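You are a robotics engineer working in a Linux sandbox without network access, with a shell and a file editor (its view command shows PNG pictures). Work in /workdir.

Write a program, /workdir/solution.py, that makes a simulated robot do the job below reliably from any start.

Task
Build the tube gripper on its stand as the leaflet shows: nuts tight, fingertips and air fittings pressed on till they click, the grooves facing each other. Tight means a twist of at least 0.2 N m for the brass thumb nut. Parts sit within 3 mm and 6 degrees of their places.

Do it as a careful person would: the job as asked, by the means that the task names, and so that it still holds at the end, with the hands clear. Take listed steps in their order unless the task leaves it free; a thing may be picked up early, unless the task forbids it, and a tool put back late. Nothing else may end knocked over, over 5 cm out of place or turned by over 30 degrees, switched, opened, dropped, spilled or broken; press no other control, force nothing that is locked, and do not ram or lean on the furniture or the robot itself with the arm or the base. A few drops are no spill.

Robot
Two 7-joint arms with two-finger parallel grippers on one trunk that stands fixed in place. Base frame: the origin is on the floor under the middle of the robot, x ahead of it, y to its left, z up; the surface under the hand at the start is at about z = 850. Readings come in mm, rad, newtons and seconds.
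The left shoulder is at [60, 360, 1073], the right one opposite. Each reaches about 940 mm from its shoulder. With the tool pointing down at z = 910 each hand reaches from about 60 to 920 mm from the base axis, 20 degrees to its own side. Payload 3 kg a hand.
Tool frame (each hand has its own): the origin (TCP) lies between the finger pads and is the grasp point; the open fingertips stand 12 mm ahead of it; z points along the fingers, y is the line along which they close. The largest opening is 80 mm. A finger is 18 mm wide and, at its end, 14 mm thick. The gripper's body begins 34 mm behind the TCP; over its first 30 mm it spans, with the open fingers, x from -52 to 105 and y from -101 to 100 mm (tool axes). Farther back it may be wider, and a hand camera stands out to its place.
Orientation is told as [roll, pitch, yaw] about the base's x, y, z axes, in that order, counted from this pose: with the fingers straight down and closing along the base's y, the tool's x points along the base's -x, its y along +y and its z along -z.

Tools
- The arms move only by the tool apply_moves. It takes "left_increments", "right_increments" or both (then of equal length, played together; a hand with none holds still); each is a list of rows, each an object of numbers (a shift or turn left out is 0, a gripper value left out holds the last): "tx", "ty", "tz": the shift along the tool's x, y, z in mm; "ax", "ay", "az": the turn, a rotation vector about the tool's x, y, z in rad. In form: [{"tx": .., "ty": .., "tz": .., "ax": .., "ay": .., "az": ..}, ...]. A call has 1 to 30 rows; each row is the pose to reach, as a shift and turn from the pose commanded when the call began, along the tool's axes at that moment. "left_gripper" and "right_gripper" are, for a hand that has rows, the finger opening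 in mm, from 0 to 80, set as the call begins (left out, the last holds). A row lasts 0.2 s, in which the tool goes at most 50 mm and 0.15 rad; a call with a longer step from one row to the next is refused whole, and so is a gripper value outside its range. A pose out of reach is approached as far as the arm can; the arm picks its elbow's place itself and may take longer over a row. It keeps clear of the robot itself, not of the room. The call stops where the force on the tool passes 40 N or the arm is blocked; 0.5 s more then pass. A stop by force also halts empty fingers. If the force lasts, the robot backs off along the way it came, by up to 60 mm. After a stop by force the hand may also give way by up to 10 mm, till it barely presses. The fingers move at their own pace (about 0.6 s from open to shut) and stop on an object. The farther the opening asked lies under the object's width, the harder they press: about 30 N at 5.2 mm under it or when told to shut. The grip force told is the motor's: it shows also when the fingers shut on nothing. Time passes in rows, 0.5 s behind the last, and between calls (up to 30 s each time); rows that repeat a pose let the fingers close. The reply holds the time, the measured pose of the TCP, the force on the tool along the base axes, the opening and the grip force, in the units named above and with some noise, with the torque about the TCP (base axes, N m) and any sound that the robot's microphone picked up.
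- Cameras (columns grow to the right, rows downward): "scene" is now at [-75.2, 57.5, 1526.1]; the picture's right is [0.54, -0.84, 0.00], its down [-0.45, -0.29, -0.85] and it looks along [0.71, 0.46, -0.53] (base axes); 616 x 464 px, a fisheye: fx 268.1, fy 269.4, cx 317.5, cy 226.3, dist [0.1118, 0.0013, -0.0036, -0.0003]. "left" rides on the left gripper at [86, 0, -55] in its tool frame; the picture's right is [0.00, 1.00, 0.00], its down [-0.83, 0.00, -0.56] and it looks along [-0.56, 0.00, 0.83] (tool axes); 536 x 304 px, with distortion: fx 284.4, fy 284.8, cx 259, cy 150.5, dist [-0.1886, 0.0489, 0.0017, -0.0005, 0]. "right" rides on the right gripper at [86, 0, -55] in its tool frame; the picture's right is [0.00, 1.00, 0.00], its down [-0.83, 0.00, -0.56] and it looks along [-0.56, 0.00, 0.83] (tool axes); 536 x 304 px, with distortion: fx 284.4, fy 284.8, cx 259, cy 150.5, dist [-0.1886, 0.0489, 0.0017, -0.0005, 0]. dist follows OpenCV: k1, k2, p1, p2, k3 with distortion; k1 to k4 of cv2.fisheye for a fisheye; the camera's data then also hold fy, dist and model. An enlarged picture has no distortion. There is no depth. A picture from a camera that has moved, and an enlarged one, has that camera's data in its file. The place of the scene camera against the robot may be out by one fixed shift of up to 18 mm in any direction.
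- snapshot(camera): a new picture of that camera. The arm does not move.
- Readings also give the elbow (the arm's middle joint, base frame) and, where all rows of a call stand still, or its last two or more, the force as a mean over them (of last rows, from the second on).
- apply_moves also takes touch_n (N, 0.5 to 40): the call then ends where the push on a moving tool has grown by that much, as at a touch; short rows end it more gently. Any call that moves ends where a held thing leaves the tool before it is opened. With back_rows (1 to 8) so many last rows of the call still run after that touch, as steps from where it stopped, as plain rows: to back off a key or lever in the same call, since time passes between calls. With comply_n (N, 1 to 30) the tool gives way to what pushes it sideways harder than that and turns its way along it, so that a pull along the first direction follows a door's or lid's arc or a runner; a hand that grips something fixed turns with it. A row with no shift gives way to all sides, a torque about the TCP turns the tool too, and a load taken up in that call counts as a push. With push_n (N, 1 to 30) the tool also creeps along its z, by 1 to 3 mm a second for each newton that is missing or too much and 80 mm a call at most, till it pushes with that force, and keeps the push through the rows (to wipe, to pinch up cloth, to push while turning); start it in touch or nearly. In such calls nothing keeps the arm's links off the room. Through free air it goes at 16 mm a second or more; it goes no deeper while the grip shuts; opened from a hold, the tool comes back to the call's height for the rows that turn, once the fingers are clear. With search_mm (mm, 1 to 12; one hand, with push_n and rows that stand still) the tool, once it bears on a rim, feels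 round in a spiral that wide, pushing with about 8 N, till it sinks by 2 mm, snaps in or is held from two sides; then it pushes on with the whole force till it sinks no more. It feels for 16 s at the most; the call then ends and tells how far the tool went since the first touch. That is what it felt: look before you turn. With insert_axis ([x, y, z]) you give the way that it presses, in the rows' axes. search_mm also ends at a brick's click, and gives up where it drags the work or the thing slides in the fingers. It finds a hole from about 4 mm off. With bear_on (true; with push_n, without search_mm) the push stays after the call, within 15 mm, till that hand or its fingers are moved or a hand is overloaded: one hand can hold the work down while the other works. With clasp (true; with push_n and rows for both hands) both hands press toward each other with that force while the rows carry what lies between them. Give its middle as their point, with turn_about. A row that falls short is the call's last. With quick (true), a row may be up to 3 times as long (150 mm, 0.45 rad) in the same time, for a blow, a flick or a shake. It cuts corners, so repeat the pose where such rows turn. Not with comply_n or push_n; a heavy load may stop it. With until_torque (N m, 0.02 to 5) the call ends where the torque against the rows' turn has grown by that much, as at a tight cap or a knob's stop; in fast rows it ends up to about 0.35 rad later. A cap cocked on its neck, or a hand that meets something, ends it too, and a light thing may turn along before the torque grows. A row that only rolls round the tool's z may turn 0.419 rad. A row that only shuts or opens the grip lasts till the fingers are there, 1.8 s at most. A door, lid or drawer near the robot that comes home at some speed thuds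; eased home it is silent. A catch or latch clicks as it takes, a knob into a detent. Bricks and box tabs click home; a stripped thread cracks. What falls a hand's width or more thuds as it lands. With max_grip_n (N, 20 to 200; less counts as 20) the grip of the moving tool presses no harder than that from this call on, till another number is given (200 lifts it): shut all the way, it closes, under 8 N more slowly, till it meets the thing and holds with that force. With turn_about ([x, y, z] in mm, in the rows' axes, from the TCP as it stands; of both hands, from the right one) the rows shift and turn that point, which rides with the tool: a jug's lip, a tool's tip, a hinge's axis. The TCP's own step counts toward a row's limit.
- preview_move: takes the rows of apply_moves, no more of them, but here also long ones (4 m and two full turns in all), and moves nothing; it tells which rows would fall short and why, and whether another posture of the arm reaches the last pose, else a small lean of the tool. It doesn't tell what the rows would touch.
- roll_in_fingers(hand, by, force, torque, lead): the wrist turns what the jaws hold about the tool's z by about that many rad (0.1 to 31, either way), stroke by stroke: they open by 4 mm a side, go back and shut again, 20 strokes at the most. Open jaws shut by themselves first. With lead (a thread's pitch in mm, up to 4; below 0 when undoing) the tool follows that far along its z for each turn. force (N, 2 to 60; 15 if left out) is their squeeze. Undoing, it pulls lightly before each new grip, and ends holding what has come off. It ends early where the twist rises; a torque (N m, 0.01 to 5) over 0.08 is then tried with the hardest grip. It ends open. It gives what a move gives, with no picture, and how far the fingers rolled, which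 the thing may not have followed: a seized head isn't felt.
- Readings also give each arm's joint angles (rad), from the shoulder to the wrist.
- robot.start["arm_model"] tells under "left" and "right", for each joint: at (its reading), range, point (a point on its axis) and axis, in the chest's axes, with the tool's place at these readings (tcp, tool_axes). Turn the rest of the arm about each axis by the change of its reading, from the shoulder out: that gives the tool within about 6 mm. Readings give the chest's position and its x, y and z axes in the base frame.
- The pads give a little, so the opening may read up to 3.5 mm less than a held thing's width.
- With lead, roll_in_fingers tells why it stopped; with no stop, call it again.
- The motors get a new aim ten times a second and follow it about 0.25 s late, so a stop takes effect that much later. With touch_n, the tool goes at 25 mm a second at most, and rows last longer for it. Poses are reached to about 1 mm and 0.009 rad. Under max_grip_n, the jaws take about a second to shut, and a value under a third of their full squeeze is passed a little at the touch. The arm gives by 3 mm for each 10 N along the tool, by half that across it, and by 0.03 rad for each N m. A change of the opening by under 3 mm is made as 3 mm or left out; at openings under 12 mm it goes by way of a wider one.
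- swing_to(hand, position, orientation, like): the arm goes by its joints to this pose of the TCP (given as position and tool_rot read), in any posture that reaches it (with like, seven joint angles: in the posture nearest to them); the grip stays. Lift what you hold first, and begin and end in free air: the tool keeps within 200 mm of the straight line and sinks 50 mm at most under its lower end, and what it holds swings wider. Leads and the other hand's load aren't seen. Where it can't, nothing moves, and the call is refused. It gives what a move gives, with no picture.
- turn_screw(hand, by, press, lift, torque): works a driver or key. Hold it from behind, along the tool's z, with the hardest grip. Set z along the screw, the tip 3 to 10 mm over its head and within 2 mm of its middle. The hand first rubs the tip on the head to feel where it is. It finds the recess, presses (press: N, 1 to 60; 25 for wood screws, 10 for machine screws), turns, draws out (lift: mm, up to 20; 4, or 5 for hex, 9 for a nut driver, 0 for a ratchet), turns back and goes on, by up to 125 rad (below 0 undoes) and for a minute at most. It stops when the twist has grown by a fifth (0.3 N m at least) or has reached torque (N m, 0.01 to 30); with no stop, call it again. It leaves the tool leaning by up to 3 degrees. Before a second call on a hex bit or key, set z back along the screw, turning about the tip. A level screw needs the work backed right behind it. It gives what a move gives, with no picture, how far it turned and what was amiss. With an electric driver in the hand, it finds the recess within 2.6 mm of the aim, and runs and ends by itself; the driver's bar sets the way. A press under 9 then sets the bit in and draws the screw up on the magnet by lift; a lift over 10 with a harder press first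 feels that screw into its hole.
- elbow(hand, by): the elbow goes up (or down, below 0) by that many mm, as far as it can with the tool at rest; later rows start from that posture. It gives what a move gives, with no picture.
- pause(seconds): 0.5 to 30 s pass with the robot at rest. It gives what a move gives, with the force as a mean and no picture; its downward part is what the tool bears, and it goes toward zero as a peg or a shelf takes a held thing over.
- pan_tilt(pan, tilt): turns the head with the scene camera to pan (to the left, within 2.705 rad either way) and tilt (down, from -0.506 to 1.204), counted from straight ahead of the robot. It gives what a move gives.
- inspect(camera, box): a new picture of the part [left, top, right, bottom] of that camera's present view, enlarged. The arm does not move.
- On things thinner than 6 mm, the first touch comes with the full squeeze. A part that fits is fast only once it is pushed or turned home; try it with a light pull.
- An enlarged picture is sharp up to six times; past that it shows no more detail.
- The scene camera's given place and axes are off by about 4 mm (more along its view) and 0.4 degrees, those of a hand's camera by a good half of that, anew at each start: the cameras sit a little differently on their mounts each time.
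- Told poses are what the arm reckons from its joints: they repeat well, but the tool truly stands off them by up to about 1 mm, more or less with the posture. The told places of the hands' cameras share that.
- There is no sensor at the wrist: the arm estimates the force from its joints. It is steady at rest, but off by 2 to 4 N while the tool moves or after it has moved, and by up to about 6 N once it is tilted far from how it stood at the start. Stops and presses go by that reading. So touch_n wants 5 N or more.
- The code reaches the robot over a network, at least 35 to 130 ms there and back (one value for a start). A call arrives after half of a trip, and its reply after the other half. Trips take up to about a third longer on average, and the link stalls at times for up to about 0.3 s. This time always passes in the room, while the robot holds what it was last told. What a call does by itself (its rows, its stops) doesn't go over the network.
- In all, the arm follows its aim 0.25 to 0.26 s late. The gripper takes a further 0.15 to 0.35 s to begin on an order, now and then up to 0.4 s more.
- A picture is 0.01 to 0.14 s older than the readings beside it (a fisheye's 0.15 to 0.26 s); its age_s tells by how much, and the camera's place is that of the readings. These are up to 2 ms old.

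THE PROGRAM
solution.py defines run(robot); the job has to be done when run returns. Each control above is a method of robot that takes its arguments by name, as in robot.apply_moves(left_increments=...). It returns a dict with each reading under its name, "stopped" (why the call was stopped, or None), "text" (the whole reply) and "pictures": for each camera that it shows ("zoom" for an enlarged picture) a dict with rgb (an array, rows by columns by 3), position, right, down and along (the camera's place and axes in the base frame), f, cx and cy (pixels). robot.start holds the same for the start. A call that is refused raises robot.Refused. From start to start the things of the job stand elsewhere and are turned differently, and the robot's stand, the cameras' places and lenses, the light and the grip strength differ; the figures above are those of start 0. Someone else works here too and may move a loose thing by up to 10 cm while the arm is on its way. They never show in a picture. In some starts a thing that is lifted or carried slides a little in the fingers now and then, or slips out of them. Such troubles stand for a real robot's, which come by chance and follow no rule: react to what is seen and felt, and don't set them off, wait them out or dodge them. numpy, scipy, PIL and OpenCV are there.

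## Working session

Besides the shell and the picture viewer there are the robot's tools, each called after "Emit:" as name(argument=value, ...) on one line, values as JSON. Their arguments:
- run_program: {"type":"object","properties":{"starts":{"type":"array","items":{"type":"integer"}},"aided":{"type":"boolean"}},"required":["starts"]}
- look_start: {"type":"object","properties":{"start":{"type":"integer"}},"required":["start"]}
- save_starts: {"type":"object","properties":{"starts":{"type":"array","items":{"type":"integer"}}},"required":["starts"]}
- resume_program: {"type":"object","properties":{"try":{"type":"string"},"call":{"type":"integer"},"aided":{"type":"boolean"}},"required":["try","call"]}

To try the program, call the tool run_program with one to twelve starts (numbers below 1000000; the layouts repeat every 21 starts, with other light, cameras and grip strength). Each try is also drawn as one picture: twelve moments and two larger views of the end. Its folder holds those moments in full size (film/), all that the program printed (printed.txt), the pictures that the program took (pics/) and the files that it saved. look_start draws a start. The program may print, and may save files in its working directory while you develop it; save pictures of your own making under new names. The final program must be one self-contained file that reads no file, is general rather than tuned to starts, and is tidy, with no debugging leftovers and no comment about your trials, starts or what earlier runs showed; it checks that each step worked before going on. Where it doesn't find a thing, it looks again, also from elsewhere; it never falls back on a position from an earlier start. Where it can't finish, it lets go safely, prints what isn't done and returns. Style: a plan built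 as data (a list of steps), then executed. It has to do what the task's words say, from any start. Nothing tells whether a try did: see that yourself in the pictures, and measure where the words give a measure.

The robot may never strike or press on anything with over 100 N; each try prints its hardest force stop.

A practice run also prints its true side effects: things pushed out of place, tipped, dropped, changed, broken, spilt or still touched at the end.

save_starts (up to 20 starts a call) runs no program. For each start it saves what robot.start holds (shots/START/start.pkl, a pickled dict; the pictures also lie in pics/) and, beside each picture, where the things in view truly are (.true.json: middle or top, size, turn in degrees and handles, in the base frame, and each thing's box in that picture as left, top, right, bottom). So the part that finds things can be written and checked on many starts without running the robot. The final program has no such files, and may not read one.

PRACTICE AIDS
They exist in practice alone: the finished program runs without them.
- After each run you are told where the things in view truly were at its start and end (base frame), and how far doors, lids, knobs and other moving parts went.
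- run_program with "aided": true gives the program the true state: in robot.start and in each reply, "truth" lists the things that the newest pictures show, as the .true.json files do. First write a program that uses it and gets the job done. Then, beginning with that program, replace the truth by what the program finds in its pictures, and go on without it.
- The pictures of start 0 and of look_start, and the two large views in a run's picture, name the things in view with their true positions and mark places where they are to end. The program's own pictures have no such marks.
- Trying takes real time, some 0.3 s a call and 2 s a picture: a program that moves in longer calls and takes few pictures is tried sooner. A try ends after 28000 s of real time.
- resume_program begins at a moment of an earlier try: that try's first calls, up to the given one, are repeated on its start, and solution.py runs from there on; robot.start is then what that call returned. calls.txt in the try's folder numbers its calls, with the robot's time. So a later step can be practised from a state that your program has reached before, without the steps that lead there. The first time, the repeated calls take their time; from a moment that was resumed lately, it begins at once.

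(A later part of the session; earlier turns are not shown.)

```bash
cd /workdir && cat src/40_fit.py src/50_chain.py src/55_arm.py src/60_terrain.py
```

```text
# ---------------------------------------------------------------- finding a shape's pose in pictures

@dataclass
class Fit:
    pose: np.ndarray
    share: float
    score: float
    colour: float

    @property
    def sure(self):
        return self.share > 0.55 and self.colour > 0.45


def edge_matches(shape, pose, view, reach):
    """For each edge point in sight: the point, its sideways direction, how far off (mm) the picture's edge lies, how sure that is, and its length."""
    points, pieces, shown = shape.outline(put(inv(pose), view.eye))
    points, pieces = put(pose, points[shown]), pieces[shown] @ pose[:3, :3].T
    shown = view.shows(points)
    points, pieces = points[shown], pieces[shown]
    pixels, scale = view.pixels(points), view.scale(points)
    run = view.pixels(points + pieces / 2) - view.pixels(points - pieces / 2)
    ahead = unit(run)
    across = ahead[:, ::-1] * (-1, 1)
    steps = np.arange(-reach - 1, reach + 1.1, 0.5)
    grid = pixels[:, None, None] + steps[:, None, None] * across[:, None, None] + np.array([[-1.5], [0], [1.5]]) * ahead[:, None, None]
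    strips = np.sqrt(view.colours(grid) + 15) * 22
    profile = strips.mean(2)
    slope = norm(profile[:, 2:] - profile[:, :-2], axis=-1)
    slope = np.maximum(slope - norm(strips[:, 1:-1, 2] - strips[:, 1:-1, 0], axis=-1) * 0.4, 0)
    peaks = (slope[:, 1:-1] >= slope[:, :-2]) & (slope[:, 1:-1] > slope[:, 2:])
    merit = peaks * slope[:, 1:-1] / (slope[:, 1:-1] + 12) * np.exp(-(steps[2:-2] / reach) ** 2 * 1.4)
    best, index = merit.argmax(1) + 1, np.arange(len(points))
    before, at, after = (slope[index, best + step] for step in (-1, 0, 1))
    offset = steps[1:-1][best] + np.clip(0.25 * (before - after) / np.minimum(before - 2 * at + after, -1e-6), -0.3, 0.3)
    depthward = -(across * (pixels - view.centre)).sum(1) / view.focal
    sideways = np.column_stack([across, depthward]) @ view.pose[:3, :3].T
    sure = np.clip((at - 1.5) / 4, 0, 1) * (merit.max(1) > 0)
    return points, sideways, offset / scale, sure, norm(run, axis=1) / scale, scale


def refine(shape, pose, views, slack=(8, 8, 8, 0.3, 0.3, 0.3), reaches=(3, 2, 1.3, 0.9, 0.6, 0.5), axes=np.eye(3)):
    """The pose at which the shape's edges lie on those in the views.

    slack: how far the given pose may be off, in mm and rad along and about the axes; reaches: how far (mm) each round looks for edges.
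    """
    middle, change = shape.middle, np.zeros(6)
    stiffness = np.diag(1 / np.square(slack))
    for reach in reaches:
        pivot = put(pose, middle)
        found = [edge_matches(shape, pose, view, float(np.clip(round(reach * view.scale(pivot)), 2, 30))) for view in views]
        points, sideways, offset, sure, length, scale = map(np.concatenate, zip(*found))
        jacobian = np.hstack([sideways @ axes, np.cross(points - pivot, sideways) @ axes])
        spread = np.maximum(0.3 * reach, 0.6 / scale)
        step = np.zeros(6)
        for _ in range(4):
            weight = 0.1 * sure * length / (spread ** 2 + (offset - jacobian @ step) ** 2)
            step = np.linalg.solve((jacobian.T * weight) @ jacobian + stiffness, (jacobian.T * weight) @ offset - stiffness @ change)
        change += step
        pose = frame(pivot + axes @ step[:3], axes @ step[3:]) @ moved(pose, -pivot)
    return pose


def evidence(shape, pose, views):
    """How well the views bear the pose out: the share of edge found, the found less the missing length (mm a view), and the share of right colours."""
    found = [edge_matches(shape, pose, view, 4.0) for view in views]
    _, _, offset, sure, length, scale = map(np.concatenate, zip(*found))
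    support = sure * np.exp(-(offset / (0.25 + 0.8 / scale)) ** 2)
    right = [np.zeros(0)]
    for view, (name, spots) in product(views, shape.paints):
        spots = put(pose, spots[~hidden(spots, put(inv(pose), view.eye), shape.solids)])
        right.append(coloured(view.colours(view.pixels(spots[view.shows(spots)])), name))
    right = np.concatenate(right)
    return support @ length / max(length.sum(), 1), (support - 0.4) @ length / len(views), (right.sum() + 0.5) / (len(right) + 0.5)


def likely_poses(shape, poses, view, span, count):
    """Those of the poses whose outlines match the view best when each may slide by up to span on its level."""
    poses = poses.copy()
    middle = put(poses, shape.middle).mean(0)
    grain = shape.radius / 24
    zoom, shift = 1 / (grain * view.scale(middle)), int(span / grain) + 1
    half = 40 + shift
    origin = view.pixels(middle) - half / zoom
    image = cv2.GaussianBlur(np.sqrt(np.float32(view.image) + 15) * 22, (0, 0), 0.45 / zoom)
    image = cv2.warpAffine(image, np.column_stack([zoom * np.eye(2), -zoom * origin]), (2 * half, 2 * half), borderMode=cv2.BORDER_REPLICATE)
    slopes = np.stack([cv2.Sobel(image, -1, 1, 0), cv2.Sobel(image, -1, 0, 1)], -1) / 8
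    whole = np.square(slopes).sum((2, 3)) + 1e-6
    maps = []
    for across in circle(24)[:12, :2]:
        part = np.square(slopes @ across).sum(2)
        answer = np.float32((part / whole) ** 5 * part / (part + 6))
        answer = cv2.GaussianBlur(cv2.dilate(answer, np.ones((2, 2))), (0, 0), 0.9)
        maps.append(answer - 0.6 * cv2.blur(answer, (15, 15)) - 0.15)
    windows = sliding_window_view(np.float32(maps), (2 * shift + 1,) * 2, axis=(1, 2))
    scores = []
    for some in np.array_split(poses, len(poses) // 100 + 1):
        points, pieces, shown = shape.outline(put(inv(some), view.eye))
        pixels = view.pixels(put(some, points))
        runs = view.pixels(put(some, points + pieces)) - pixels
        bins = np.round(np.arctan2(runs[..., 0], -runs[..., 1]) * 12 / np.pi).astype(int) % 12
        cells = np.clip(np.round((pixels - origin) * zoom).astype(int) - shift, 0, windows.shape[1] - 1)
        for pose, seen, length, way, cell in zip(some, shown, np.float32(norm(runs, axis=-1)), bins, cells):
            table = np.tensordot(length[seen], windows[way[seen], cell[seen, 1], cell[seen, 0]], 1)
            scores.append(table.max())
            slide = np.array(np.unravel_index(table.argmax(), table.shape))[::-1] - shift
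            centre = put(pose, shape.middle)
            pose[:3, 3] += view.on_level(view.pixels(centre) + slide / zoom, centre[2]) - centre
    return poses[np.argsort(scores)[::-1][:count]]


def best_fit(shape, guesses, views, **options):
    """The best of the fits that start from these guesses."""
    poses = [refine(shape, guess, views, **options) for guess in guesses]
    return max((Fit(pose, *evidence(shape, pose, views)) for pose in poses), key=lambda fit: fit.score * min(1, fit.colour / 0.5))


def nudged(shape, pose, shifts=(), turns=()):
    """The pose, and the poses got by each of these shifts and turns about the shape's middle, either way."""
    pivot = put(pose, shape.middle)
    steps = [frame(pivot + side * np.array(shift)) for shift in shifts for side in (-1, 1)]
    steps += [frame(pivot, side * np.array(turn)) for turn in turns for side in (-1, 1)]
    return [pose] + [step @ moved(pose, -pivot) for step in steps]
# ---------------------------------------------------------------- arm kinematics

class Chain:
    """One arm's joints, from the model that the robot tells at the start."""

    REST = np.array([0.0, 0.1, 0.0, 2.0, 0.0, 1.1, 0.0])
    PULL = np.array([0.3, 0.0, 1.0, 0.0, 0.15, 0.0, 0.0])
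    BENT_ELBOW, BENT_WRIST = 0.35, -0.3

    def __init__(self, model, chest):
        self.at = np.array(model["at"])
        self.low, self.high = np.array(model["range"]).T
        self.low[[3, 5]] = self.BENT_ELBOW, self.BENT_WRIST
        self.points = put(chest, model["point"])
        self.axes = unit(model["axis"]) @ chest[:3, :3].T
        self.tool = chest @ from_axes(*model["tool_axes"], model["tcp"])
        self.shoulder = self.points[0]
        self.crosses = np.cross(np.eye(3), self.axes[:, None])

    def forward(self, angles):
        """Tool poses, joint points and joint axes for a stack of joint angles."""
        carry = np.tile(np.eye(4), (len(angles), 1, 1))
        points, axes = [], []
        for joint, cross in enumerate(self.crosses):
            points.append(put(carry, self.points[joint]))
            axes.append(carry[:, :3, :3] @ self.axes[joint])
            change = (angles[:, joint] - self.at[joint])[:, None, None]
            step = np.tile(np.eye(4), (len(angles), 1, 1))
            step[:, :3, :3] += np.sin(change) * cross + (1 - np.cos(change)) * (cross @ cross)
            step[:, :3, 3] = self.points[joint] - step[:, :3, :3] @ self.points[joint]
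            carry = carry @ step
        return carry @ self.tool, np.stack(points, 1), np.stack(axes, 1)

    def wrist(self, angles):
        """Points along the wrist and forearm for a stack of joint angles."""
        points = self.forward(angles)[1]
        return np.stack([points[:, 5], 0.7 * points[:, 5] + 0.3 * points[:, 3], 0.4 * points[:, 5] + 0.6 * points[:, 3]], 1)

    def solve(self, targets):
        """Elbow-up joint angles for a stack of tool poses, and their room to the joint limits (< 0: out of reach)."""
        angles = np.tile(self.REST, (len(targets), 1))
        away = targets[:, :3, 3] - self.shoulder
        angles[:, 0] = np.arctan2(away[:, 1], away[:, 0]) * self.axes[0, 2]
        for _ in range(24):
            tools, points, axes = self.forward(angles)
            twist = np.swapaxes(tools[:, :3, :3], 1, 2) @ targets[:, :3, :3]
            twist = np.arctan2(twist[:, 1, 0] - twist[:, 0, 1], twist[:, 0, 0] + twist[:, 1, 1])
            angles[:, 6] += twist * np.sign((axes[:, 6] * tools[:, :3, 2]).sum(1))
            error = np.hstack([(targets - tools)[:, :3, 3] / 300, np.cross(tools[:, :3, 2], targets[:, :3, 2])])
            jacobian = np.concatenate([np.cross(axes, tools[:, None, :3, 3] - points) / 300, axes], 2)
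            pull = 0.4 * self.PULL * (self.REST - angles)
            gram = np.swapaxes(jacobian, 1, 2) @ jacobian + 1e-3 * np.eye(6)
            rest = error - (pull[:, None] @ jacobian)[:, 0]
            step = pull + (jacobian @ np.linalg.solve(gram, rest[..., None]))[..., 0]
            angles += step / np.maximum(1, np.abs(step).max(1, keepdims=True) / 0.4)
            angles[:, :6] = np.clip(angles[:, :6], self.low[:6], self.high[:6])
        middle = (self.low[6] + self.high[6]) / 2
        angles[:, 6] = (angles[:, 6] - middle + np.pi) % (2 * np.pi) - np.pi + middle
        room = np.minimum(angles - self.low, self.high - angles).min(1)
        return angles, np.where(norm(error, axis=1) < 0.02, room, -1.0)
# ---------------------------------------------------------------- one arm with its hand and camera

class Arm:
    def __init__(self, robot, side):
        start = robot.start
        self.robot, self.side, self.reading = robot, side, start
        self.chain = Chain(start["arm_model"][side], from_axes(*start["chest axes"], start["chest position"]))
        self.lens = start["pictures"][side]
        self.offset, self.correction = np.zeros(3), np.eye(4)
        self.home = from_reading((420, np.sign(self.chain.shoulder[1]) * 470, 1200), (0, 0, 0))

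    @property
    def pose(self):
        return from_reading(self.offset + self.reading[self.side + "_position"], self.reading[self.side + "_tool_rot"])

    @property
    def gap(self):
        return self.reading[self.side + "_finger_gap"]

    @property
    def joints(self):
        return np.array(self.reading[self.side + "_joint angles"])

    @property
    def force(self):
        return np.array(self.reading[self.side + "_wrist_force"])

    def rows(self, steps, jaws=None, **options):
        """Play one call of steps, each a pose in the tool's present frame; tells why it was stopped, if it was."""
        rows = [dict(zip(("tx", "ty", "tz", "ax", "ay", "az"), [*step[:3, 3].tolist(), *turn_of(step).tolist()])) for step in steps]
        if jaws is not None:
            options[self.side + "_gripper"] = float(np.clip(jaws, 0, 80))
        self.reading = self.robot.apply_moves(**{self.side + "_increments": rows}, **options)
        return self.reading["stopped"]

    def follow(self, poses, stride=40, **options):
        """Go through the poses along straight lines, stride mm a row."""
        route = [self.pose]
        for pose in poses:
            step = inv(route[-1]) @ pose
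            count = int(max(norm(step[:3, 3]) / stride, norm(turn_of(step)) / 0.13)) + 1
            route.extend(between(route[-1], pose, np.arange(1, count + 1) / count))
        route = np.array(route + route[-1:])
        for first in range(0, len(route) - 1, 22):
            stopped = self.rows(inv(route[first]) @ route[first + 1:first + 23], **options)
            if stopped:
                return stopped

    def settle(self, pose, within=0.25):
        """Go to a pose near by, and make up for what the arm falls short of it."""
        for _ in range(3):
            stopped = self.follow([pose], 15)
            miss = inv(self.pose) @ pose
            if stopped or (norm(miss[:3, 3]) < within and norm(turn_of(miss)) < within / 50):
                return stopped

    def jaws(self, gap, **options):
        self.rows([np.eye(4)] * 3, gap, **options)

    def swing(self, pose):
        like = self.chain.solve(pose[None])[0][0]
        self.robot.swing_to(hand=self.side, position=pose[:3, 3].tolist(), orientation=to_angles(pose).tolist(), like=like.tolist())
        self.reading = self.robot.pause(seconds=0.5)

    def picture(self, middle, zoom):
        """An enlarged picture of the camera's view about that pixel."""
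        size = np.array(self.lens["rgb"].shape[1::-1])
        half = size / 2 / np.clip(zoom, 1, 6)
        middle = np.clip(middle, half, size - half)
        box = np.concatenate([middle - half, middle + half]).round().astype(int).tolist()
        picture = self.robot.inspect(camera=self.side, box=box)["pictures"]["zoom"]
        self.offset = self.offset + picture["position"] - put(self.pose, CAMERA[:3, 3])
        return View(picture, self.correction, pads_shape(self.gap).solids_at(self.pose))

    def look(self, point, radius):
        """An enlarged picture of what lies within radius of the point."""
        local = put(inv(self.pose @ CAMERA @ self.correction), point)
        flat = local[:2] / local[2]
        bend = 1 + self.lens["dist"][0] * (flat @ flat) + self.lens["dist"][1] * (flat @ flat) ** 2
        middle = self.lens["f"] * bend * flat + (self.lens["cx"], self.lens["cy"])
        return self.picture(middle, self.lens["rgb"].shape[0] / 2 / (self.lens["f"] * radius / local[2]))

    def calibrate(self):
        """Find how the camera sits on its mount from where it sees the hand's own pads; tells whether it saw them well."""
        self.correction = np.eye(4)
        self.jaws(80)
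        views = [self.look(put(self.pose, (0, side * 45, 1)), 16) for side in (-1, 1)]
        for view in views:
            view.pose, view.blinds = CAMERA, ()
        pads = pads_shape(self.gap)
        guesses = [frame(CAMERA[:3, :3] @ (right, down, 0)) for right, down in product((-3, 0, 3), repeat=2)]
        fit = best_fit(pads, guesses, views, slack=(3, 3, 3, 0.003, 0.003, 0.003))
        self.correction = inv(fit.pose @ CAMERA) @ CAMERA
        return fit.sure
# ---------------------------------------------------------------- what is in the hand's way

def skin(boxes, spacing):
    """Points all over the faces of these boxes."""
    points = []
    for box in np.array(boxes, float):
        grid = np.array(list(product(*(np.linspace(low, high, int((high - low) / spacing) + 2) for low, high in box))))
        points.append(grid[(np.isclose(grid, box[:, 0]) | np.isclose(grid, box[:, 1])).any(1)])
    return np.vstack(points)


SPARE = 10.0  # by how much the jaws open wider than the part
FINGER = skin([((-9, 9), (0, 14 + SPARE / 2), (-6, 12)), ((-10.5, 10.5), (0, 25 + SPARE / 2), (-34, -15))], 6.5)
FINGERS = np.vstack([FINGER, FINGER * (1, -1, 1)])
SPREAD = np.repeat([Y_AXIS, -Y_AXIS], len(FINGER), 0) / 2
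HAND = skin([((-19, 19), (-101, 101), (-60, -34)), ((-25, 25), (-101, 101), (-105, -62)), ((-52, -28), (-15, 15), (-83, -47)),
             ((76, 96), (-15, 15), (-84, -51)), ((96, 110), (-15, 15), (-84, -66)), ((30, 76), (-15, 15), (-100, -73)),
             ((-44, 44), (-44, 44), (-190, -110))], 19)
NOTHING = np.zeros((0, 3))
TIGHT, ROOMY, WIDE = 1.5, 5.0, 20.0  # clearances in mm


class Terrain:
    """Heights over the bench: the known shapes are the ground, and seen points stand for everything else."""

    CELL, CORNER, SIZE = 1.5, np.array([200, -800]), np.array([600, 1200])

    def __init__(self):
        self.points, self.colours = NOTHING, NOTHING
        self.build([])

    def cells(self, points):
        cells = np.clip((points[..., :2] - self.CORNER) / self.CELL + 0.5, 0, self.SIZE - 1).astype(int)
        return cells[..., 0], cells[..., 1]

    def spread(self, heights, margin):
        size = 2 * round(margin / self.CELL) + 1
        return cv2.dilate(heights, cv2.getStructuringElement(cv2.MORPH_ELLIPSE if 3 < size < 20 else cv2.MORPH_RECT, (size, size)))

    def build(self, things):
        """Make the ground from pairs of shape and pose."""
        self.ground, self.maps = np.full(self.SIZE, TABLE, np.float32), {}
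        pieces = [put(pose, piece) for shape, pose in things for piece in shape.pieces]
        for corners in sorted(pieces, key=lambda corners: corners[:, 2].max()):
            outline = cv2.convexHull(np.int32((corners[:, 1::-1] - self.CORNER[::-1]) / self.CELL * 16))
            cv2.fillConvexPoly(self.ground, outline, float(corners[:, 2].max()), shift=4)

    def forget(self, which):
        self.points, self.colours, self.maps = self.points[~which], self.colours[~which], {}

    def add(self, points, colours):
        inside = ((points[:, :2] > self.CORNER) & (points[:, :2] < self.CORNER + self.CELL * self.SIZE)).all(1)
        self.points, self.colours, self.maps = np.vstack([self.points, points[inside]]), np.vstack([self.colours, colours[inside]]), {}

    def loose(self):
        """Which of the points are not on the ground."""
        return self.points[:, 2] > self.spread(self.ground, 4.5)[self.cells(self.points)] + 5

    def heights(self, margin=0):
        """The highest thing within the margin of each cell; gaps between seen edges count as filled."""
        if not self.maps:
            points = self.points[self.loose()]
            seen = np.full(self.SIZE, TABLE, np.float32)
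            np.maximum.at(seen, self.cells(points), points[:, 2])
            tall = np.where(seen > TABLE + 66, seen, np.float32(TABLE))
            filled = [-self.spread(-self.spread(layer, gap), gap) for layer, gap in ((seen, 7), (tall, 30))]
            self.maps[0] = np.maximum(self.ground, self.spread(np.maximum(*filled), 1.5))
        if margin not in self.maps:
            self.maps[margin] = self.spread(self.maps[0], margin)
        return self.maps[margin]

    def above(self, points, margin):
        """How far the lowest of each set of points is above all that lies within the margin."""
        return (points[..., 2] - self.heights(margin)[self.cells(points)]).min(-1, initial=np.inf)

    def headroom(self, tools, widths, margin, load=NOTHING):
        """How far the hand, open for parts of these widths, could sink from each pose and still keep the margin."""
        result = np.zeros(len(tools))
        for first in range(0, len(tools), 200):
            some = slice(first, first + 200)
            poses, fingers = tools[some], FINGERS + np.broadcast_to(widths, len(tools))[some, None, None] * SPREAD
            groups = (fingers, margin), (load, margin), (HAND, margin + 7)
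            result[some] = np.min([self.above(put(poses, points), room) - room / 2 for points, room in groups], 0)
        return result

    def under(self, point, height):
        """The point at that height over the ground under this one."""
        return np.append(point[:2], self.ground[self.cells(point)] + height)

    def levels(self, spot, radius):
        """The heights of the ground about the spot, the widest first."""
        heights, counts = np.unique(self.ground[self.cells(spot + np.vstack([circle(8) * radius, circle(8) * radius / 3]))], return_counts=True)
        return heights[np.argsort(-counts)[:3]]

    def candidates(self, kind, among):
        """Spots where some of those seen points have the colour and the height of that kind of part."""
        rise = self.points[:, 2] - self.ground[self.cells(self.points)]
        points = self.points[among & (rise > kind.heights[0]) & (rise < kind.heights[1]) & coloured(self.colours, kind.colour)]
        points = points[np.unique(np.round(points / 2.5), axis=0, return_index=True)[1]]
        spots, radius = [], kind.shape.radius
        while len(points):
            counts = cKDTree(points[:, :2]).query_ball_point(points[:, :2], radius, return_length=True)
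            if counts.max() < radius / 6:
                break
            group = norm(points[:, :2] - points[counts.argmax(), :2], axis=1) <= radius
            spots.append(np.percentile(points[group], (3, 97), axis=0).mean(0))
            points = points[~group]
        return spots

    def free_spots(self, near, radius):
        """Level places with room round them, the best first."""
        heights = self.heights()
        level = self.spread(heights, 1.5) + self.spread(-heights, 1.5) < 1
        room = cv2.distanceTransform(np.uint8(level & (heights < BOARD + 1)), cv2.DIST_L2, 5) * self.CELL
        spots = near + np.array(list(product(range(-30, 300, 10), range(-300, 301, 10), [0])))
        spots[:, 2], room = heights[self.cells(spots)], room[self.cells(spots)]
        cost = norm(spots[:, :2] - near[:2], axis=1) / 100 + np.maximum(radius + 50 - room, 0) / 8 + np.where(room > radius + 10, 0, np.inf)
        while np.isfinite(cost.min()):
            spot = spots[cost.argmin()]
            yield spot
            cost[norm(spots - spot, axis=1) < 110] = np.inf
```

```bash
cd /workdir && cat src/62_kinds.py src/64_planner.py
```

```text
# ---------------------------------------------------------------- the kinds of part

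def round_the_clock(count):
    return spin(Z_AXIS, np.arange(count) * 2 * np.pi / count)


def with_up(direction):
    """A turn that makes this direction of a part point up."""
    return tipped_to(np.eye(4), unit(direction), Z_AXIS) if unit(direction)[2] > -0.999 else spin(Y_AXIS, np.pi)


def depth_in(points, solids):
    """How deep each point lies in the solids; below 0 outside."""
    return np.max([-(points @ planes[:, :3].T + planes[:, 3]).max(-1) for planes in solids], 0)


@dataclass
class Kind:
    name: str
    shape: Shape
    colour: str  # of its most telling edges
    heights: tuple  # between which most of those stand above the ground
    pinches: tuple = ()  # point, closing direction, width and drawback of each way to hold it
    rests: tuple = (Z_AXIS,)  # its directions that may point up when it is put down
    tilt: float = 0  # let go at this tilt, it still settles on such a rest
    lean: float = 0.02  # the most that the hand may lean when it sets the part in its place
    entry: float = 0  # how far it goes onto or into its place
    round: bool = False

    PAD_SPOTS = (0, 2), (0, 6), (0, 9), (-4, 5), (4, 5), (-4, 9), (4, 9)

    @cached_property
    def turns(self):
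        """The ways in which it may be found lying."""
        if len(self.rests) == 1 and not self.round:
            return round_the_clock(72)
        if self.round:
            ups = [(np.sin(angle), 0, np.cos(angle)) for angle in np.radians(np.arange(0, 181, 15))]
        else:
            ups = [up for up in product((-1, -0.41, 0, 0.41, 1), repeat=3) if np.abs(up).max() == 1 and (0 in up or np.abs(up).min() == 1)]
        return np.concatenate([round_the_clock(36) @ with_up(up) for up in ups])

    @cached_property
    def grasps(self):
        """The hand's poses on the part, the widths there, and their drawbacks."""
        grasps = []
        for (point, closing, width, drawback), (x, z) in product(self.pinches, self.PAD_SPOTS):
            for y in [closing] if self.round else [closing, -closing]:
                across = np.roll(y, 1)
                turns = from_axes(across, y, np.cross(across, y), point) @ spin(Y_AXIS, np.radians(np.arange(0, 360, 5)))
                tools = turns @ frame((-x, 0, -z))
                hand = np.vstack([FINGERS + (width + 4) * SPREAD, HAND[norm(HAND, axis=1) < 2 * self.shape.radius + 15]])
                free = [depth_in(put(tool, hand), self.shape.solids).max() < -1.2 for tool in tools]
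                grasps += [(tool, width, drawback + (x / 8) ** 2 + ((z - 2) / 10) ** 2) for tool in tools[free]]
        return tuple(map(np.array, zip(*grasps)))

    def alike(self, pose):
        """The poses that look the same as this one."""
        if not self.round:
            return pose[None]
        return pose @ spin(Z_AXIS, heading(pose[2, :2]) if abs(pose[2, 2]) < 0.995 else 0) @ round_the_clock(24)

    def resting(self, turns, spot):
        """The part in these turns, with its middle over the spot and its lowest corner on it."""
        poses = turns.copy()
        poses[..., :3, 3] += spot - put(turns, self.shape.middle)
        poses[..., 2, 3] += spot[2] - put(poses, self.shape.corners)[..., 2].min(-1)
        return poses

    def recognise(self, views, spot, span, floors, thorough):
        """The best fit of the part, lying on one of the floors within span of the spot; if not thorough, only on its rests."""
        shape = self.shape
        turns = self.turns if thorough else np.concatenate([round_the_clock(24) @ with_up(up) for up in self.rests])
        poses = [self.resting(turns, np.append(spot[:2], floor)) for floor in floors]
        guesses = np.concatenate([likely_poses(shape, some, views[0], span, 10 if thorough else 2) for some in poses])
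        options = dict(reaches=np.array([2.5, 1.8, 1.2, 0.8, 0.6]) * max(1, shape.radius / 30))
        fit = best_fit(shape, guesses, views, **options)
        if thorough:
            own = fit.pose[:3, :3].T
            fit = best_fit(shape, nudged(shape, fit.pose, 1.5 * own, [*0.15 * own, *np.pi * own]), views, **options)
        return fit


BOARD_SHAPE = board_shape()
STAND = Kind("service stand", stand_shape(), "dark", (10, 32))
BODY = Kind("gripper body", body_shape(), "metal", (30, 70), [((0, 16, 32), Y_AXIS, 42.5, 0)], entry=13.5)
FINGER_KIND = Kind("finger", finger_shape(), "metal", (7, 58), [((5, 0, 30), Y_AXIS, 18, 0), ((5, 0, 33), X_AXIS, 10, 0.5)],
                   (Z_AXIS, Y_AXIS, -Y_AXIS), tilt=0.18, entry=20.2)
NUT = Kind("thumb nut", nut_shape(), "yellow", (8, 19), [((0, 0, 12), Y_AXIS, 25.2, 0)], (Z_AXIS, X_AXIS), tilt=0.35, entry=11.2, round=True)
TIP = Kind("fingertip", tip_shape(), "orange", (8, 26), [((0, 0, 13), Y_AXIS, 20, 0), ((0, 0, 12), X_AXIS, 19.2, 0.8), ((2, 0, 11), Z_AXIS, 22, 0.5)],
           (*np.eye(3), -X_AXIS, -Y_AXIS), tilt=0.35, entry=12)
FITTING = Kind("air fitting", fitting_shape(), "blue", (3, 18), [((0, 0, 18), Y_AXIS, 14, 0)], (X_AXIS,), lean=1.0, entry=10, round=True)
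SENSOR = Kind("jaw sensor", sensor_shape(), "yellow", (22, 47), [((0, 0, 32), Y_AXIS, 13.7, 0)], (Z_AXIS, X_AXIS), lean=0.9, entry=16, round=True)
# ---------------------------------------------------------------- choosing hands, grasps and ways

STEEPEST = 1.0  # the most that a hand ever leans, rad
REGRASP = 4.0  # the drawback of putting a part down on the way


@dataclass
class Move:
    """An arm takes the part at source with that grasp and width, and brings it to target: its place if final, else a rest."""
    arm: Arm
    source: np.ndarray
    grasp: np.ndarray
    width: float
    target: np.ndarray
    final: bool


def strain(arm, tools, terrain):
    """How awkward each of these poses is for the arm: infinite if it is out of reach or the wrist has no room."""
    keys = np.round(np.hstack([tools[:, :3, 3] / 12, tools[:, :3, 1:3].reshape(-1, 6) * 14]))
    _, distinct, same = np.unique(keys, axis=0, return_index=True, return_inverse=True)
    angles, room = arm.chain.solve(tools[distinct])
    room = np.minimum(room, (np.minimum(angles - arm.chain.low, arm.chain.high - angles)[:, [3, 5, 6]] - (0.35, 0.35, 0.15)).min(1))
    possible = (room > 0.05) & (terrain.above(arm.chain.wrist(angles), 45) > 62)
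    return np.where(possible, 5 * np.maximum(0.35 - room, 0) + 0.1 * np.abs(angles[:, 6]), np.inf)[same]


def hand_costs(arms, terrain, kind, poses, lean, skew):
    """The drawback of each arm holding the part at each pose with each grasp; lean and skew limit the slope of the hand and its jaws."""
    grasps, widths, _ = kind.grasps
    slant = np.arccos(np.clip(-poses[:, 2, :3] @ grasps[:, :3, 2].T, -1, 1))
    slope = np.abs(poses[:, 2, :3] @ grasps[:, :3, 1].T)
    pose, grasp = np.nonzero((slant < lean) & (slope < skew))
    free = terrain.headroom(poses[pose] @ grasps[grasp], widths[grasp], TIGHT) > 0
    pose, grasp = pose[free], grasp[free]
    tools = poses[pose] @ grasps[grasp]
    cramped = np.clip(-terrain.headroom(tools, widths[grasp], ROOMY) / 4, 0, 1.5)
    costs = np.full((len(arms),) + slant.shape, np.inf, np.float32)
    for cost, arm in zip(costs, arms):
        if len(tools):
            cost[pose, grasp] = strain(arm, tools, terrain) + cramped + slant[pose, grasp] ** 2 + 3 * slope[pose, grasp]
    return costs


def rests_at(kind, spot):
    """The part's ways to rest on the spot: for each, the poses that look like it and the poses from which it settles into it."""
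    for up in kind.rests:
        upright = kind.round and abs(up[2]) > 0.5
        for turn in round_the_clock(1 if upright else 8) @ with_up(up):
            turns = kind.alike(turn)[::2 if upright else 12]
            tilts = [each @ spin(each[:3, :3].T @ turn_axis, kind.tilt) for each in turns for turn_axis in circle(4) @ spin(Z_AXIS, heading(each[:2, 1] + each[:2, 2] * 1e-3))[:3, :3].T]
            yield kind.resting(turns, spot), kind.resting(np.array(tilts), spot)[:len(tilts) * (kind.tilt > 0)]


def choose_move(arms, terrain, kind, pose, place, spots):
    """The first move of the easiest way to bring the part to its place, by way of rests on one of the spots if need be."""
    sources, places = kind.alike(pose), kind.alike(place)
    takes = hand_costs(arms, terrain, kind, sources, STEEPEST, 0.5)
    seats = hand_costs(arms, terrain, kind, places, kind.lean, 0.05)
    own = kind.grasps[2]
    targets, onward = places, seats
    while (takes.min(1) + onward.min(1) + own).min() > (REGRASP + 2 if targets is places else 100):
        spot = next(spots, None)
        if spot is None:
            return None
        rests = list(rests_at(kind, spot))
        targets = np.concatenate([places] + [poses for rest in rests for poses in rest])
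        state = np.concatenate([np.full(len(poses), index) for index, rest in enumerate(rests) for poses in rest])
        tilted = np.concatenate([np.full(len(poses), index == 1) for rest in rests for index, poses in enumerate(rest)])
        costs = hand_costs(arms, terrain, kind, targets[len(places):], STEEPEST, 0.05)
        onward = seats
        for _ in range(4):
            value = np.full(len(rests), np.inf)
            np.minimum.at(value, state[~tilted], (costs[:, ~tilted] + (onward.min(1) + own)[:, None]).min((0, 2)))
            onward = np.concatenate([seats, costs + np.float32(value[state] + REGRASP + 0.3 * tilted)[:, None]], 1)
    total = takes.min(1) + onward.min(1) + own
    arm, grasp = np.unravel_index(total.argmin(), total.shape)
    target = onward[arm, :, grasp].argmin()
    return Move(arms[arm], sources[takes[arm, :, grasp].argmin()], kind.grasps[0][grasp], kind.grasps[1][grasp], targets[target], target < len(places))


def crossing(start, end, winding):
    """Poses from start to end, with the hand's lean and its turn about the vertical each changing evenly."""
    level = [tipped_to(pose, Z_AXIS, -Z_AXIS) for pose in (start, end)]
    leans = [turn_of(pose @ inv(flat)) for pose, flat in zip((start, end), level)]
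    turn = turn_of(level[1] @ inv(level[0]))[2]
    turn -= winding * 2 * np.pi * np.sign(turn)
    count = int(max(norm(end[:3, 3] - start[:3, 3]) / 20, np.hypot(turn, norm(leans[1] - leans[0])) / 0.12)) + 2
    poses = frame(turn=np.linspace(*leans, count)) @ spin(Z_AXIS, np.linspace(0, turn, count)) @ level[0]
    poses[:, :3, 3] = np.linspace(start[:3, 3], end[:3, 3], count)
    return poses


def find_route(arm, terrain, start, end, load):
    """The poses by which the hand gets from above start to above end, clear of all things; None if the arm cannot follow them."""
    for winding in (0, 1):
        poses = crossing(start, end, winding)
        lowest = put(poses, np.vstack([HAND, FINGERS, load]))[..., 2].min(1)
        room = np.minimum(terrain.headroom(poses, 80, WIDE, load), lowest - BOARD - 35)
        room = np.minimum(room, terrain.above(arm.chain.wrist(arm.chain.solve(poses)[0]), 45) - 70)
        poses[:, 2, 3] = np.linspace(*np.maximum(poses[[0, -1], 2, 3], (poses[:, 2, 3] - room).max()), len(poses))
        angles, room = arm.chain.solve(poses)
        if room.min() >= 0 and np.abs(np.diff(angles, axis=0)).max() < 0.6:
            return poses


def viewpoints(arm, terrain, spot, radius, distance, margin):
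    """Two poses from which the arm's camera sees the spot from well apart; None if it has no such poses."""
    pitches = np.repeat((0.3, 0.1, -0.1, -0.35), 24)
    tools = np.tile(round_the_clock(24), (4, 1, 1)) @ spin(Y_AXIS, pitches) @ from_reading((0, 0, 0), (0, 0, 0))
    along = (tools @ CAMERA)[:, :3, 2]
    tools[:, :3, 3] = spot - distance * along - (tools @ CAMERA)[:, :3, 3]
    rays = spot - np.arange(1.2 * radius, distance, 4)[:, None] * along[:, None]
    cost = strain(arm, tools, terrain) + np.where(terrain.headroom(tools, 80, margin) > 0, 0, np.inf)
    cost += 3 * (terrain.above(rays, ROOMY) < 0) + np.abs(pitches - 0.1)
    pairs = cost + 1.5 * cost[:, None] + 6 * np.maximum(0.9 - np.arccos(np.clip(along @ along.T, -1, 1)), 0)
    if pairs.min() < 14:
        return tools[list(np.unravel_index(pairs.argmin(), pairs.shape))]
```

```bash
cd /workdir && cat src/70_scout.py src/80_job.py
```

```text
# ---------------------------------------------------------------- getting about and looking

class Stuck(Exception):
    """The job cannot go on."""


class Astray(Exception):
    """The part is not where it should be; the argument is where it was last."""


class Workplace:
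    """The two arms and what they know of the bench; built is the stand with all that is on it, and work is its pose."""

    def __init__(self, robot):
        self.robot, self.terrain = robot, Terrain()
        self.arms = [Arm(robot, "left"), Arm(robot, "right")]
        self.board, self.work, self.built = None, None, STAND.shape
        self.scans, self.surveys = [], 0

    def park(self, arm):
        if norm(arm.pose[:3, 3] - arm.home[:3, 3]) > 30:
            self.cross(arm, arm.home)

    def travel(self, arm, target, load=NOTHING, jaws=None):
        """Bring the hand, with the load's points in it, down on the target, while the other arm keeps out of the way."""
        for other in self.arms:
            if other is not arm:
                self.park(other)
        self.cross(arm, target, load, jaws)

    def cross(self, arm, target, load=NOTHING, jaws=None):
        routes = [find_route(arm, self.terrain, arm.pose, target, load)]
        if routes[0] is None:
            routes = [find_route(arm, self.terrain, *ends, load) for ends in ((arm.pose, arm.home), (arm.home, target))]
            say('by way of home')  # dev
        if any(route is None for route in routes):
            raise Stuck("found no clear way for the arm")
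        legs = [leg for route in routes for leg in (route[:1], route[1:])] + [target[None]]
        for leg in legs:
            if len(leg) > 1 or norm(leg[0, :3, 3] - arm.pose[:3, 3]) > 3:
                stopped = arm.follow(leg, 25, jaws=jaws)
                if len(load) and arm.gap < 4:
                    raise Astray(arm.pose[:3, 3])
                if stopped or np.abs(arm.joints - arm.chain.solve(leg[-1:])[0][0]).max() > 0.7:  # dev
                    say('CROSS', stopped, arm.joints, arm.chain.solve(leg[-1:])[0][0])  # dev

    def map_ground(self):
        self.terrain.build([thing for thing in ((BOARD_SHAPE, self.board), (self.built, self.work)) if thing[1] is not None])

    def scan(self, arm, targets, base, lowest=0):
        """Map what is round each target (point, radius) from the hand's pose and two more, base mm off; gives each target's views."""
        post = arm.pose
        shots = [[arm.look(*target) for target in targets]]
        for way in (CAMERA[:3, 0], 0.8 * CAMERA[:3, 1]):
            arm.follow([post @ frame(base * way)])
            shots.append([arm.look(*target) for target in targets])
        for views in zip(*shots):
            height = views[0].eye[2] - TABLE
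            points, colours = cloud_of(views, 0.45 * height, 3 * height)
            self.terrain.add(points[points[:, 2] > lowest], colours[points[:, 2] > lowest])
        return list(zip(*shots))

    def rescan(self, arm, spot, radius, base):
        """Replace what is known of the low things round the spot."""
        old = len(self.terrain.points)
        views = self.scan(arm, [(spot, radius)], base)[0]
        points = self.terrain.points
        stale = (np.arange(len(points)) < old) & (points[:, 2] < TABLE + 80) & (norm(points[:, :2] - spot[:2], axis=1) < 1.5 * radius)
        stale[stale] = np.all([view.shows(points[stale]) for view in views], 0)
        self.terrain.forget(stale)
        self.scans.append(views)

    def prepare(self):
        for arm in self.arms:
            arm.swing(arm.home)
        for arm in self.arms:
            arm.calibrate()
        self.board = self.spot_board()
        self.survey()
        self.find_work()

    def spot_board(self):
        """The kit's board, roughly, as the head's camera sees it."""
        for pan in (0.15, -0.15, 0.45):
            self.robot.pan_tilt(pan=pan, tilt=0.66)
            view = View(self.robot.inspect(camera="scene", box=[188, 126, 448, 326])["pictures"]["zoom"])
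            grey = np.median(view.image, axis=(0, 1))
            green = ndimage.binary_opening(coloured(view.image * grey.mean() / grey, "green"), iterations=2)
            labels = ndimage.label(ndimage.binary_dilation(green, iterations=14))[0] * green
            if green.any():
                patch = np.argwhere(labels == np.bincount(labels[green]).argmax())[:, ::-1]
                corners = cv2.boxPoints(cv2.minAreaRect(np.float32(view.on_level(patch, BOARD)[:, :2])))
                short, long = sorted(np.diff(corners[:3], axis=0), key=norm)
                say('board', corners.mean(0), norm(short), norm(long))  # dev
                if abs(norm(short) - 250) < 50 and abs(norm(long) - 620) < 60:
                    across = long * np.sign(long[1])
                    return frame((*corners.mean(0), BOARD), (heading(across) - np.pi / 2) * Z_AXIS)
        raise Stuck("did not find the kit's board")

    def survey(self):
        """Map the whole bench round the board, each time from somewhat other places."""
        self.terrain.forget(np.ones(len(self.terrain.points), bool))
        views, aside = [], (0, 70, -70)[self.surveys % 3]
        self.surveys += 1
        for y, x, slant in ((520, -350, -0.3), (170, -350, -0.3), (110, -200, 0.1), (320, -200, 0.1),
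                            (-520, -350, -0.3), (-170, -350, -0.3), (-110, -200, 0.1), (-320, -200, 0.1)):
            arm, post = self.arms[int(y < 0)], from_reading((0, 0, 0), (0, slant, 0))
            post[:3, 3] = put(self.board, (x, y + aside, 345)) - put(post, CAMERA[:3, 3])
            while strain(arm, post[None], self.terrain)[0] > 1 and post[0, 3] > 350:
                post[:3, 3] += 20 * unit(arm.home[:3, 3] - post[:3, 3])
            self.travel(arm, post, jaws=80)
            if slant < 0:
                self.scan(arm, [(put(self.board, (0, y, 0)), 500)], 60, TABLE + 45)
            else:
                targets = [(put(self.board, (x, y, 0)), radius) for x, radius in ((-130, 115), (90, 150))]
                views += [some[0] for some in self.scan(arm, targets, 60)]
        self.scans = [views]
        self.board = refine(BOARD_SHAPE, self.board, views, (20, 20, 0.01, 1e-4, 1e-4, 0.1), (25, 18, 12, 8, 5, 3, 2, 1.5))
        self.map_ground()
        say('survey', self.board[:3, 3], np.degrees(heading(self.board[:3, 0])), evidence(BOARD_SHAPE, self.board, views)[0], len(self.terrain.points))  # dev
        keep('terrain', self)  # dev

    def points_on(self, shape, pose, within):
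        """Which of the seen points lie on the shape at that pose."""
        near = norm(self.terrain.points - put(pose, shape.middle), axis=1) < shape.radius + within
        near[near] = depth_in(put(inv(pose), self.terrain.points[near]), shape.solids) > -within
        return near

    def likely_spots(self, kind, near):
        """Where the latest pictures seem to show a part of that kind, with the merit of each; the likeliest, and nearest to near, first."""
        ranked, radius, points, loose = [], kind.shape.radius, self.terrain.points, self.terrain.loose()
        for spot in self.terrain.candidates(kind, (np.abs(put(inv(self.board), points)[:, :2]) < (360, 540)).all(1)):
            ring = spot + 0.6 * radius * circle(4)
            scans = [[view for view in views if view.shows(ring).sum() > 2] for views in self.scans]
            if any(scans):
                views = [views for views in scans if views][-1][:3]
                fit = kind.recognise(views, spot, 0.7 * radius + 3, self.terrain.levels(spot, radius)[:1], False)
                middle = put(fit.pose, kind.shape.middle)
                about = loose & (norm(points[:, :2] - middle[:2], axis=1) < 1.3 * radius)
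                alone = (self.points_on(kind.shape, fit.pose, 6)[about].sum() + 1) / (about.sum() + 1)
                ranked.append((fit.share * min(1, fit.colour / 0.5) * (0.4 + 0.6 * alone), middle))
        ranked.sort(key=lambda entry: -entry[0] - 0.25 * (near is not None and norm(entry[1] - near) < 150))
        say('likely', kind.name, [(round(float(m), 2), p[:2].round().tolist()) for m, p in ranked[:4]])  # dev
        return ranked

    def approach(self, spot, radius, distance, margin):
        """Bring the nearest arm that can see the spot to its first viewpoint; gives that arm and its second viewpoint, or None."""
        for arm in sorted(self.arms, key=lambda arm: norm(arm.chain.shoulder - spot)):
            posts = viewpoints(arm, self.terrain, spot, radius, distance, margin)
            if posts is not None:
                self.travel(arm, posts[0], jaws=80)
                return arm, posts[1]
        say('no viewpoints', spot)  # dev
        return None, None

    def examine(self, kind, spot):
        """Look closely at the spot from two sides and map it anew; the pose of the part of that kind there, or None."""
        shape, span = kind.shape, 0.3 * kind.shape.radius + 10
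        arm, other_side = self.approach(spot, shape.radius, 175 + 1.3 * shape.radius, WIDE)
        if arm is None:
            return None
        views = [arm.look(spot, shape.radius + span)]
        self.rescan(arm, spot, shape.radius + 60, 25)
        self.travel(arm, other_side)
        views.append(arm.look(spot, shape.radius + span))
        floors = self.terrain.levels(spot, shape.radius)
        fit = kind.recognise(views, spot, span, floors, True)
        show('examine ' + arm.side, kind, fit, views)  # dev
        built_in = self.work is not None and depth_in(put(inv(self.work) @ fit.pose, shape.middle), self.built.solids) > -3
        if not fit.sure or built_in:
            return None
        self.terrain.forget(self.points_on(shape, fit.pose, 6))
        drop = min(floors - put(fit.pose, shape.corners)[:, 2].min(), key=abs)
        return moved(fit.pose, drop * (abs(drop) < 3.5) * Z_AXIS)

    def sightings(self, kind, hint):
        """Poses of loose parts of that kind: sought at the hint, then wherever pictures suggest one, then after a new survey."""
        for attempt, least in enumerate((0.35, 0.25, 0.15)):
            if attempt:
                self.survey()
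            tried = []
            while len(tried) < 5:
                if hint is None or tried or attempt:
                    spots = [spot for merit, spot in self.likely_spots(kind, hint) if merit > least]
                    spots = [spot for spot in spots if all(norm(spot - other) > 8 for other in tried)]
                    if not spots:
                        break
                    hint = spots[0]
                tried.append(hint)
                pose = self.examine(kind, hint)
                if pose is not None:
                    yield pose
                elif not attempt:
                    arm = self.approach(hint, kind.shape.radius, 340, 45)[0]
                    if arm is not None:
                        self.rescan(arm, hint, 150, 45)
        raise Stuck(f"found no {kind.name} that a hand could take")

    def find_work(self):
        """Find the stand, with all that is on it."""
        hint = put(self.board if self.work is None else self.work, self.built.middle * (0, 0, 1))
        self.work = None
        self.map_ground()
        pose = next(self.sightings(replace(STAND, shape=self.built), hint))
        self.work = frame((*pose[:2, 3], BOARD), heading(pose[:2, 0]) * Z_AXIS)
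        self.map_ground()
# ---------------------------------------------------------------- handling the parts

TOUCH = 7.0  # N


@dataclass
class Step:
    name: str
    kind: Kind
    place: np.ndarray  # in the stand's frame
    fix: str  # the method that makes the part fast


class Job(Workplace):
    def do(self, step):
        """Bring a part to the step's place and fix it there, starting over whenever something turns out otherwise."""
        kind, hint = step.kind, None
        for _ in range(12):
            for pose in self.sightings(kind, hint):
                spots = self.terrain.free_spots(put(self.board, (-205, 0, 0)) * (1, 0, 1), kind.shape.radius)
                move = choose_move(self.arms, self.terrain, kind, pose, self.work @ step.place, islice(spots, 3))
                if move is not None:
                    break
            show_move(kind, move)  # dev
            try:
                held = self.take(kind, move)
                if move.final:
                    self.install(step, move, held)
                    self.built = self.built.joined(kind.shape, step.place)
                    return self.map_ground()
                hint = self.put_down(kind, move, held, move.target)
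            except Astray as astray:
                say('ASTRAY', astray.args)  # dev
                hint = self.terrain.under(astray.args[0], kind.shape.radius / 2)
        raise Stuck(f"could not fit the {kind.name}")

    def take(self, kind, move):
        """Grip the part and lift it; gives its pose in the hand."""
        arm, shape, pose = move.arm, kind.shape, move.source
        tool, middle = pose @ move.grasp, put(pose, shape.middle)
        up = unit(Z_AXIS - tool[2, 1] * tool[:3, 1])
        over = max(put(pose, shape.corners)[:, 2].max() - tool[2, 3] + 20, 20)
        self.travel(arm, moved(tool, up * over), jaws=move.width + SPARE)
        views = [arm.look(middle, shape.radius + 8)]
        guesses = nudged(shape, pose, 3 * np.eye(3)[:2])
        fit = best_fit(shape, guesses, views, slack=(2, 2, 0.05, 0.01, 0.01, 0.1), reaches=(2, 1.3, 0.9, 0.6, 0.5, 0.4))
        show('pregrasp', kind, fit, views, pose)  # dev
        if not fit.sure:
            raise Astray(middle)
        tool = fit.pose @ move.grasp
        arm.settle(moved(tool, up * over))
        stopped = arm.follow([tool], 5, touch_n=TOUCH)
        miss = (inv(tool) @ arm.pose)[:3, 3]
        if norm(miss) < 2.5:
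            arm.jaws(0)
        say('descent', stopped, miss, 'gap', arm.gap, move.width)  # dev
        if abs(arm.gap - move.width) > 4:
            self.let_go(kind, move, inv(move.grasp))
            raise Astray(middle)
        return inv(move.grasp @ frame(miss * (1, 0, 1)))

    def check_hold(self, move):
        if move.arm.gap < move.width - 5:
            raise Astray(move.arm.pose[:3, 3])

    def in_hand(self, kind, move, held):
        """The part's pose in the hand as the camera shows it now, given what it was before."""
        self.check_hold(move)
        tool, shape = move.arm.pose, kind.shape
        views = [move.arm.look(put(tool @ held, shape.middle), shape.radius + 5)]
        _, y, z = tool[:3, :3].T
        options = dict(slack=(0.6, 1, 0.8, 0.02, 0.08, 0.02), axes=tool[:3, :3], reaches=(1.5, 1, 0.7, 0.5, 0.4))
        fit = best_fit(shape, nudged(shape, tool @ held, [2 * z, 4 * z], [0.15 * y]), views, **options)
        show('in hand', kind, fit, views, tool @ held)  # dev
        return inv(tool) @ fit.pose if fit.sure else held

    def put_down(self, kind, move, held, pose):
        """Set the part down at that pose and let go; gives where its middle is."""
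        self.travel(move.arm, moved(pose @ inv(held), 15 * Z_AXIS), put(held, kind.shape.corners))
        held = self.in_hand(kind, move, held)
        move.arm.follow([pose @ inv(held)], 3, touch_n=TOUCH)
        return self.let_go(kind, move, held)

    def let_go(self, kind, move, held):
        arm = move.arm
        pose = arm.pose @ held
        arm.jaws(move.width + SPARE)
        arm.follow([moved(arm.pose, max(put(pose, kind.shape.corners)[:, 2].max() - arm.pose[2, 3] + 25, 25) * Z_AXIS)], 15)
        return put(pose, kind.shape.middle)

    def sight_work(self, views):
        """Correct the pose of the work from these views; tells whether it is about where it was."""
        guesses = nudged(self.built, self.work, 2 * np.eye(3)[:2])
        fit = best_fit(self.built, guesses, views, slack=(2, 2, 0.05, 0.001, 0.001, 0.02), reaches=(2, 1.3, 0.9, 0.6, 0.5))
        show('work', replace(STAND, shape=self.built), fit, views, self.work)  # dev
        if fit.sure:
            self.work = fit.pose
        return fit.sure

    def install(self, step, move, held):
        """Line the held part up with its place, which the camera sees past it from beside, and fix it there."""
        kind, arm, shape = step.kind, move.arm, step.kind.shape
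        place, load = inv(self.work) @ move.target, put(held, shape.corners)
        aside = 0.8 * shape.radius * np.sign(put(held, shape.middle)[1] + 1e-3) * Y_AXIS
        beside = moved(move.target @ inv(held) @ frame(aside), (kind.entry + 10) * Z_AXIS)
        beside[2, 3] -= min(self.terrain.headroom(beside[None], move.width, ROOMY, load)[0], 0)
        self.travel(arm, beside, load)
        views = [arm.look(put(move.target, kind.entry * Z_AXIS), max(45, shape.radius))]
        views[0].blinds += shape.solids_at(arm.pose @ held)
        self.sight_work(views)
        arm.follow([moved(self.work @ place @ inv(held), (arm.pose[2, 3] - (move.target @ inv(held))[2, 3]) * Z_AXIS)], 15)
        held = self.in_hand(kind, move, held)
        home = self.work @ place @ inv(held)
        arm.settle(moved(home, (kind.entry + 3) * Z_AXIS))
        checkpoint(self, 'over', step, move, held, home)  # dev
        getattr(self, step.fix)(kind, move, home)
        self.let_go(kind, move, held)

    def height(self, arm, home):
        return arm.pose[2, 3] - home[2, 3]

    def lower(self, kind, move, home):
        arm = move.arm
        stopped = arm.follow([moved(home, -2 * Z_AXIS)], 2, touch_n=TOUCH)
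        say('lower', stopped, (arm.pose - home)[:3, 3], arm.force)  # dev
        if self.height(arm, home) > kind.entry - 3:
            arm.rows([np.eye(4)] * 3, push_n=12, search_mm=4, insert_axis=(-arm.pose[2, :3]).tolist())
            say('search', (arm.pose - home)[:3, 3], arm.reading['text'][:300])  # dev

    def press(self, kind, move, home):
        self.lower(kind, move, home)

    def screw(self, kind, move, home):
        self.lower(kind, move, home)


def on_body(x, y, z, turn=0):
    """A place told in the body's frame, in the frame of the stand."""
    return frame((x, y - 3.5, z + 16.5), turn * Z_AXIS)


PLAN = [
    Step("body on the stand", BODY, on_body(0, 0, 0), "lower"),
    Step("right finger", FINGER_KIND, on_body(11, 16, 46.8), "lower"),
    Step("left finger", FINGER_KIND, on_body(-11, 16, 46.8, np.pi), "lower"),
    Step("right thumb nut", NUT, on_body(58, 16, 55.8), "screw"),
    Step("left thumb nut", NUT, on_body(-58, 16, 55.8), "screw"),
    Step("right fingertip", TIP, on_body(13.1, 16, 89), "press"),
    Step("left fingertip", TIP, on_body(-13.1, 16, 89, np.pi), "press"),
    Step("right air fitting", FITTING, on_body(18, -26, 9), "press"),
    Step("left air fitting", FITTING, on_body(-18, -26, 9), "press"),
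    Step("right jaw sensor", SENSOR, on_body(54, -26, 3), "lower"),
    Step("left jaw sensor", SENSOR, on_body(-54, -26, 3), "lower"),
]


def run(robot):
    robot = Counted(robot)  # dev
    job, left = Job(robot), list(PLAN)
    try:
        job.prepare()
        while left:
            checkpoint(job, 'step', len(left))  # dev
            say('=====', left[0].name)  # dev
            job.do(left[0])
            left.pop(0)
            if len(PLAN) - len(left) >= STOP_AFTER: break  # dev
    except (Stuck, robot.Refused) as trouble:
        print("Stopped:", trouble)
        checkpoint(job, 'stuck'); keep('stuck', job)  # dev
    if left:
        print("Not done:", ", ".join(step.name for step in left))
```

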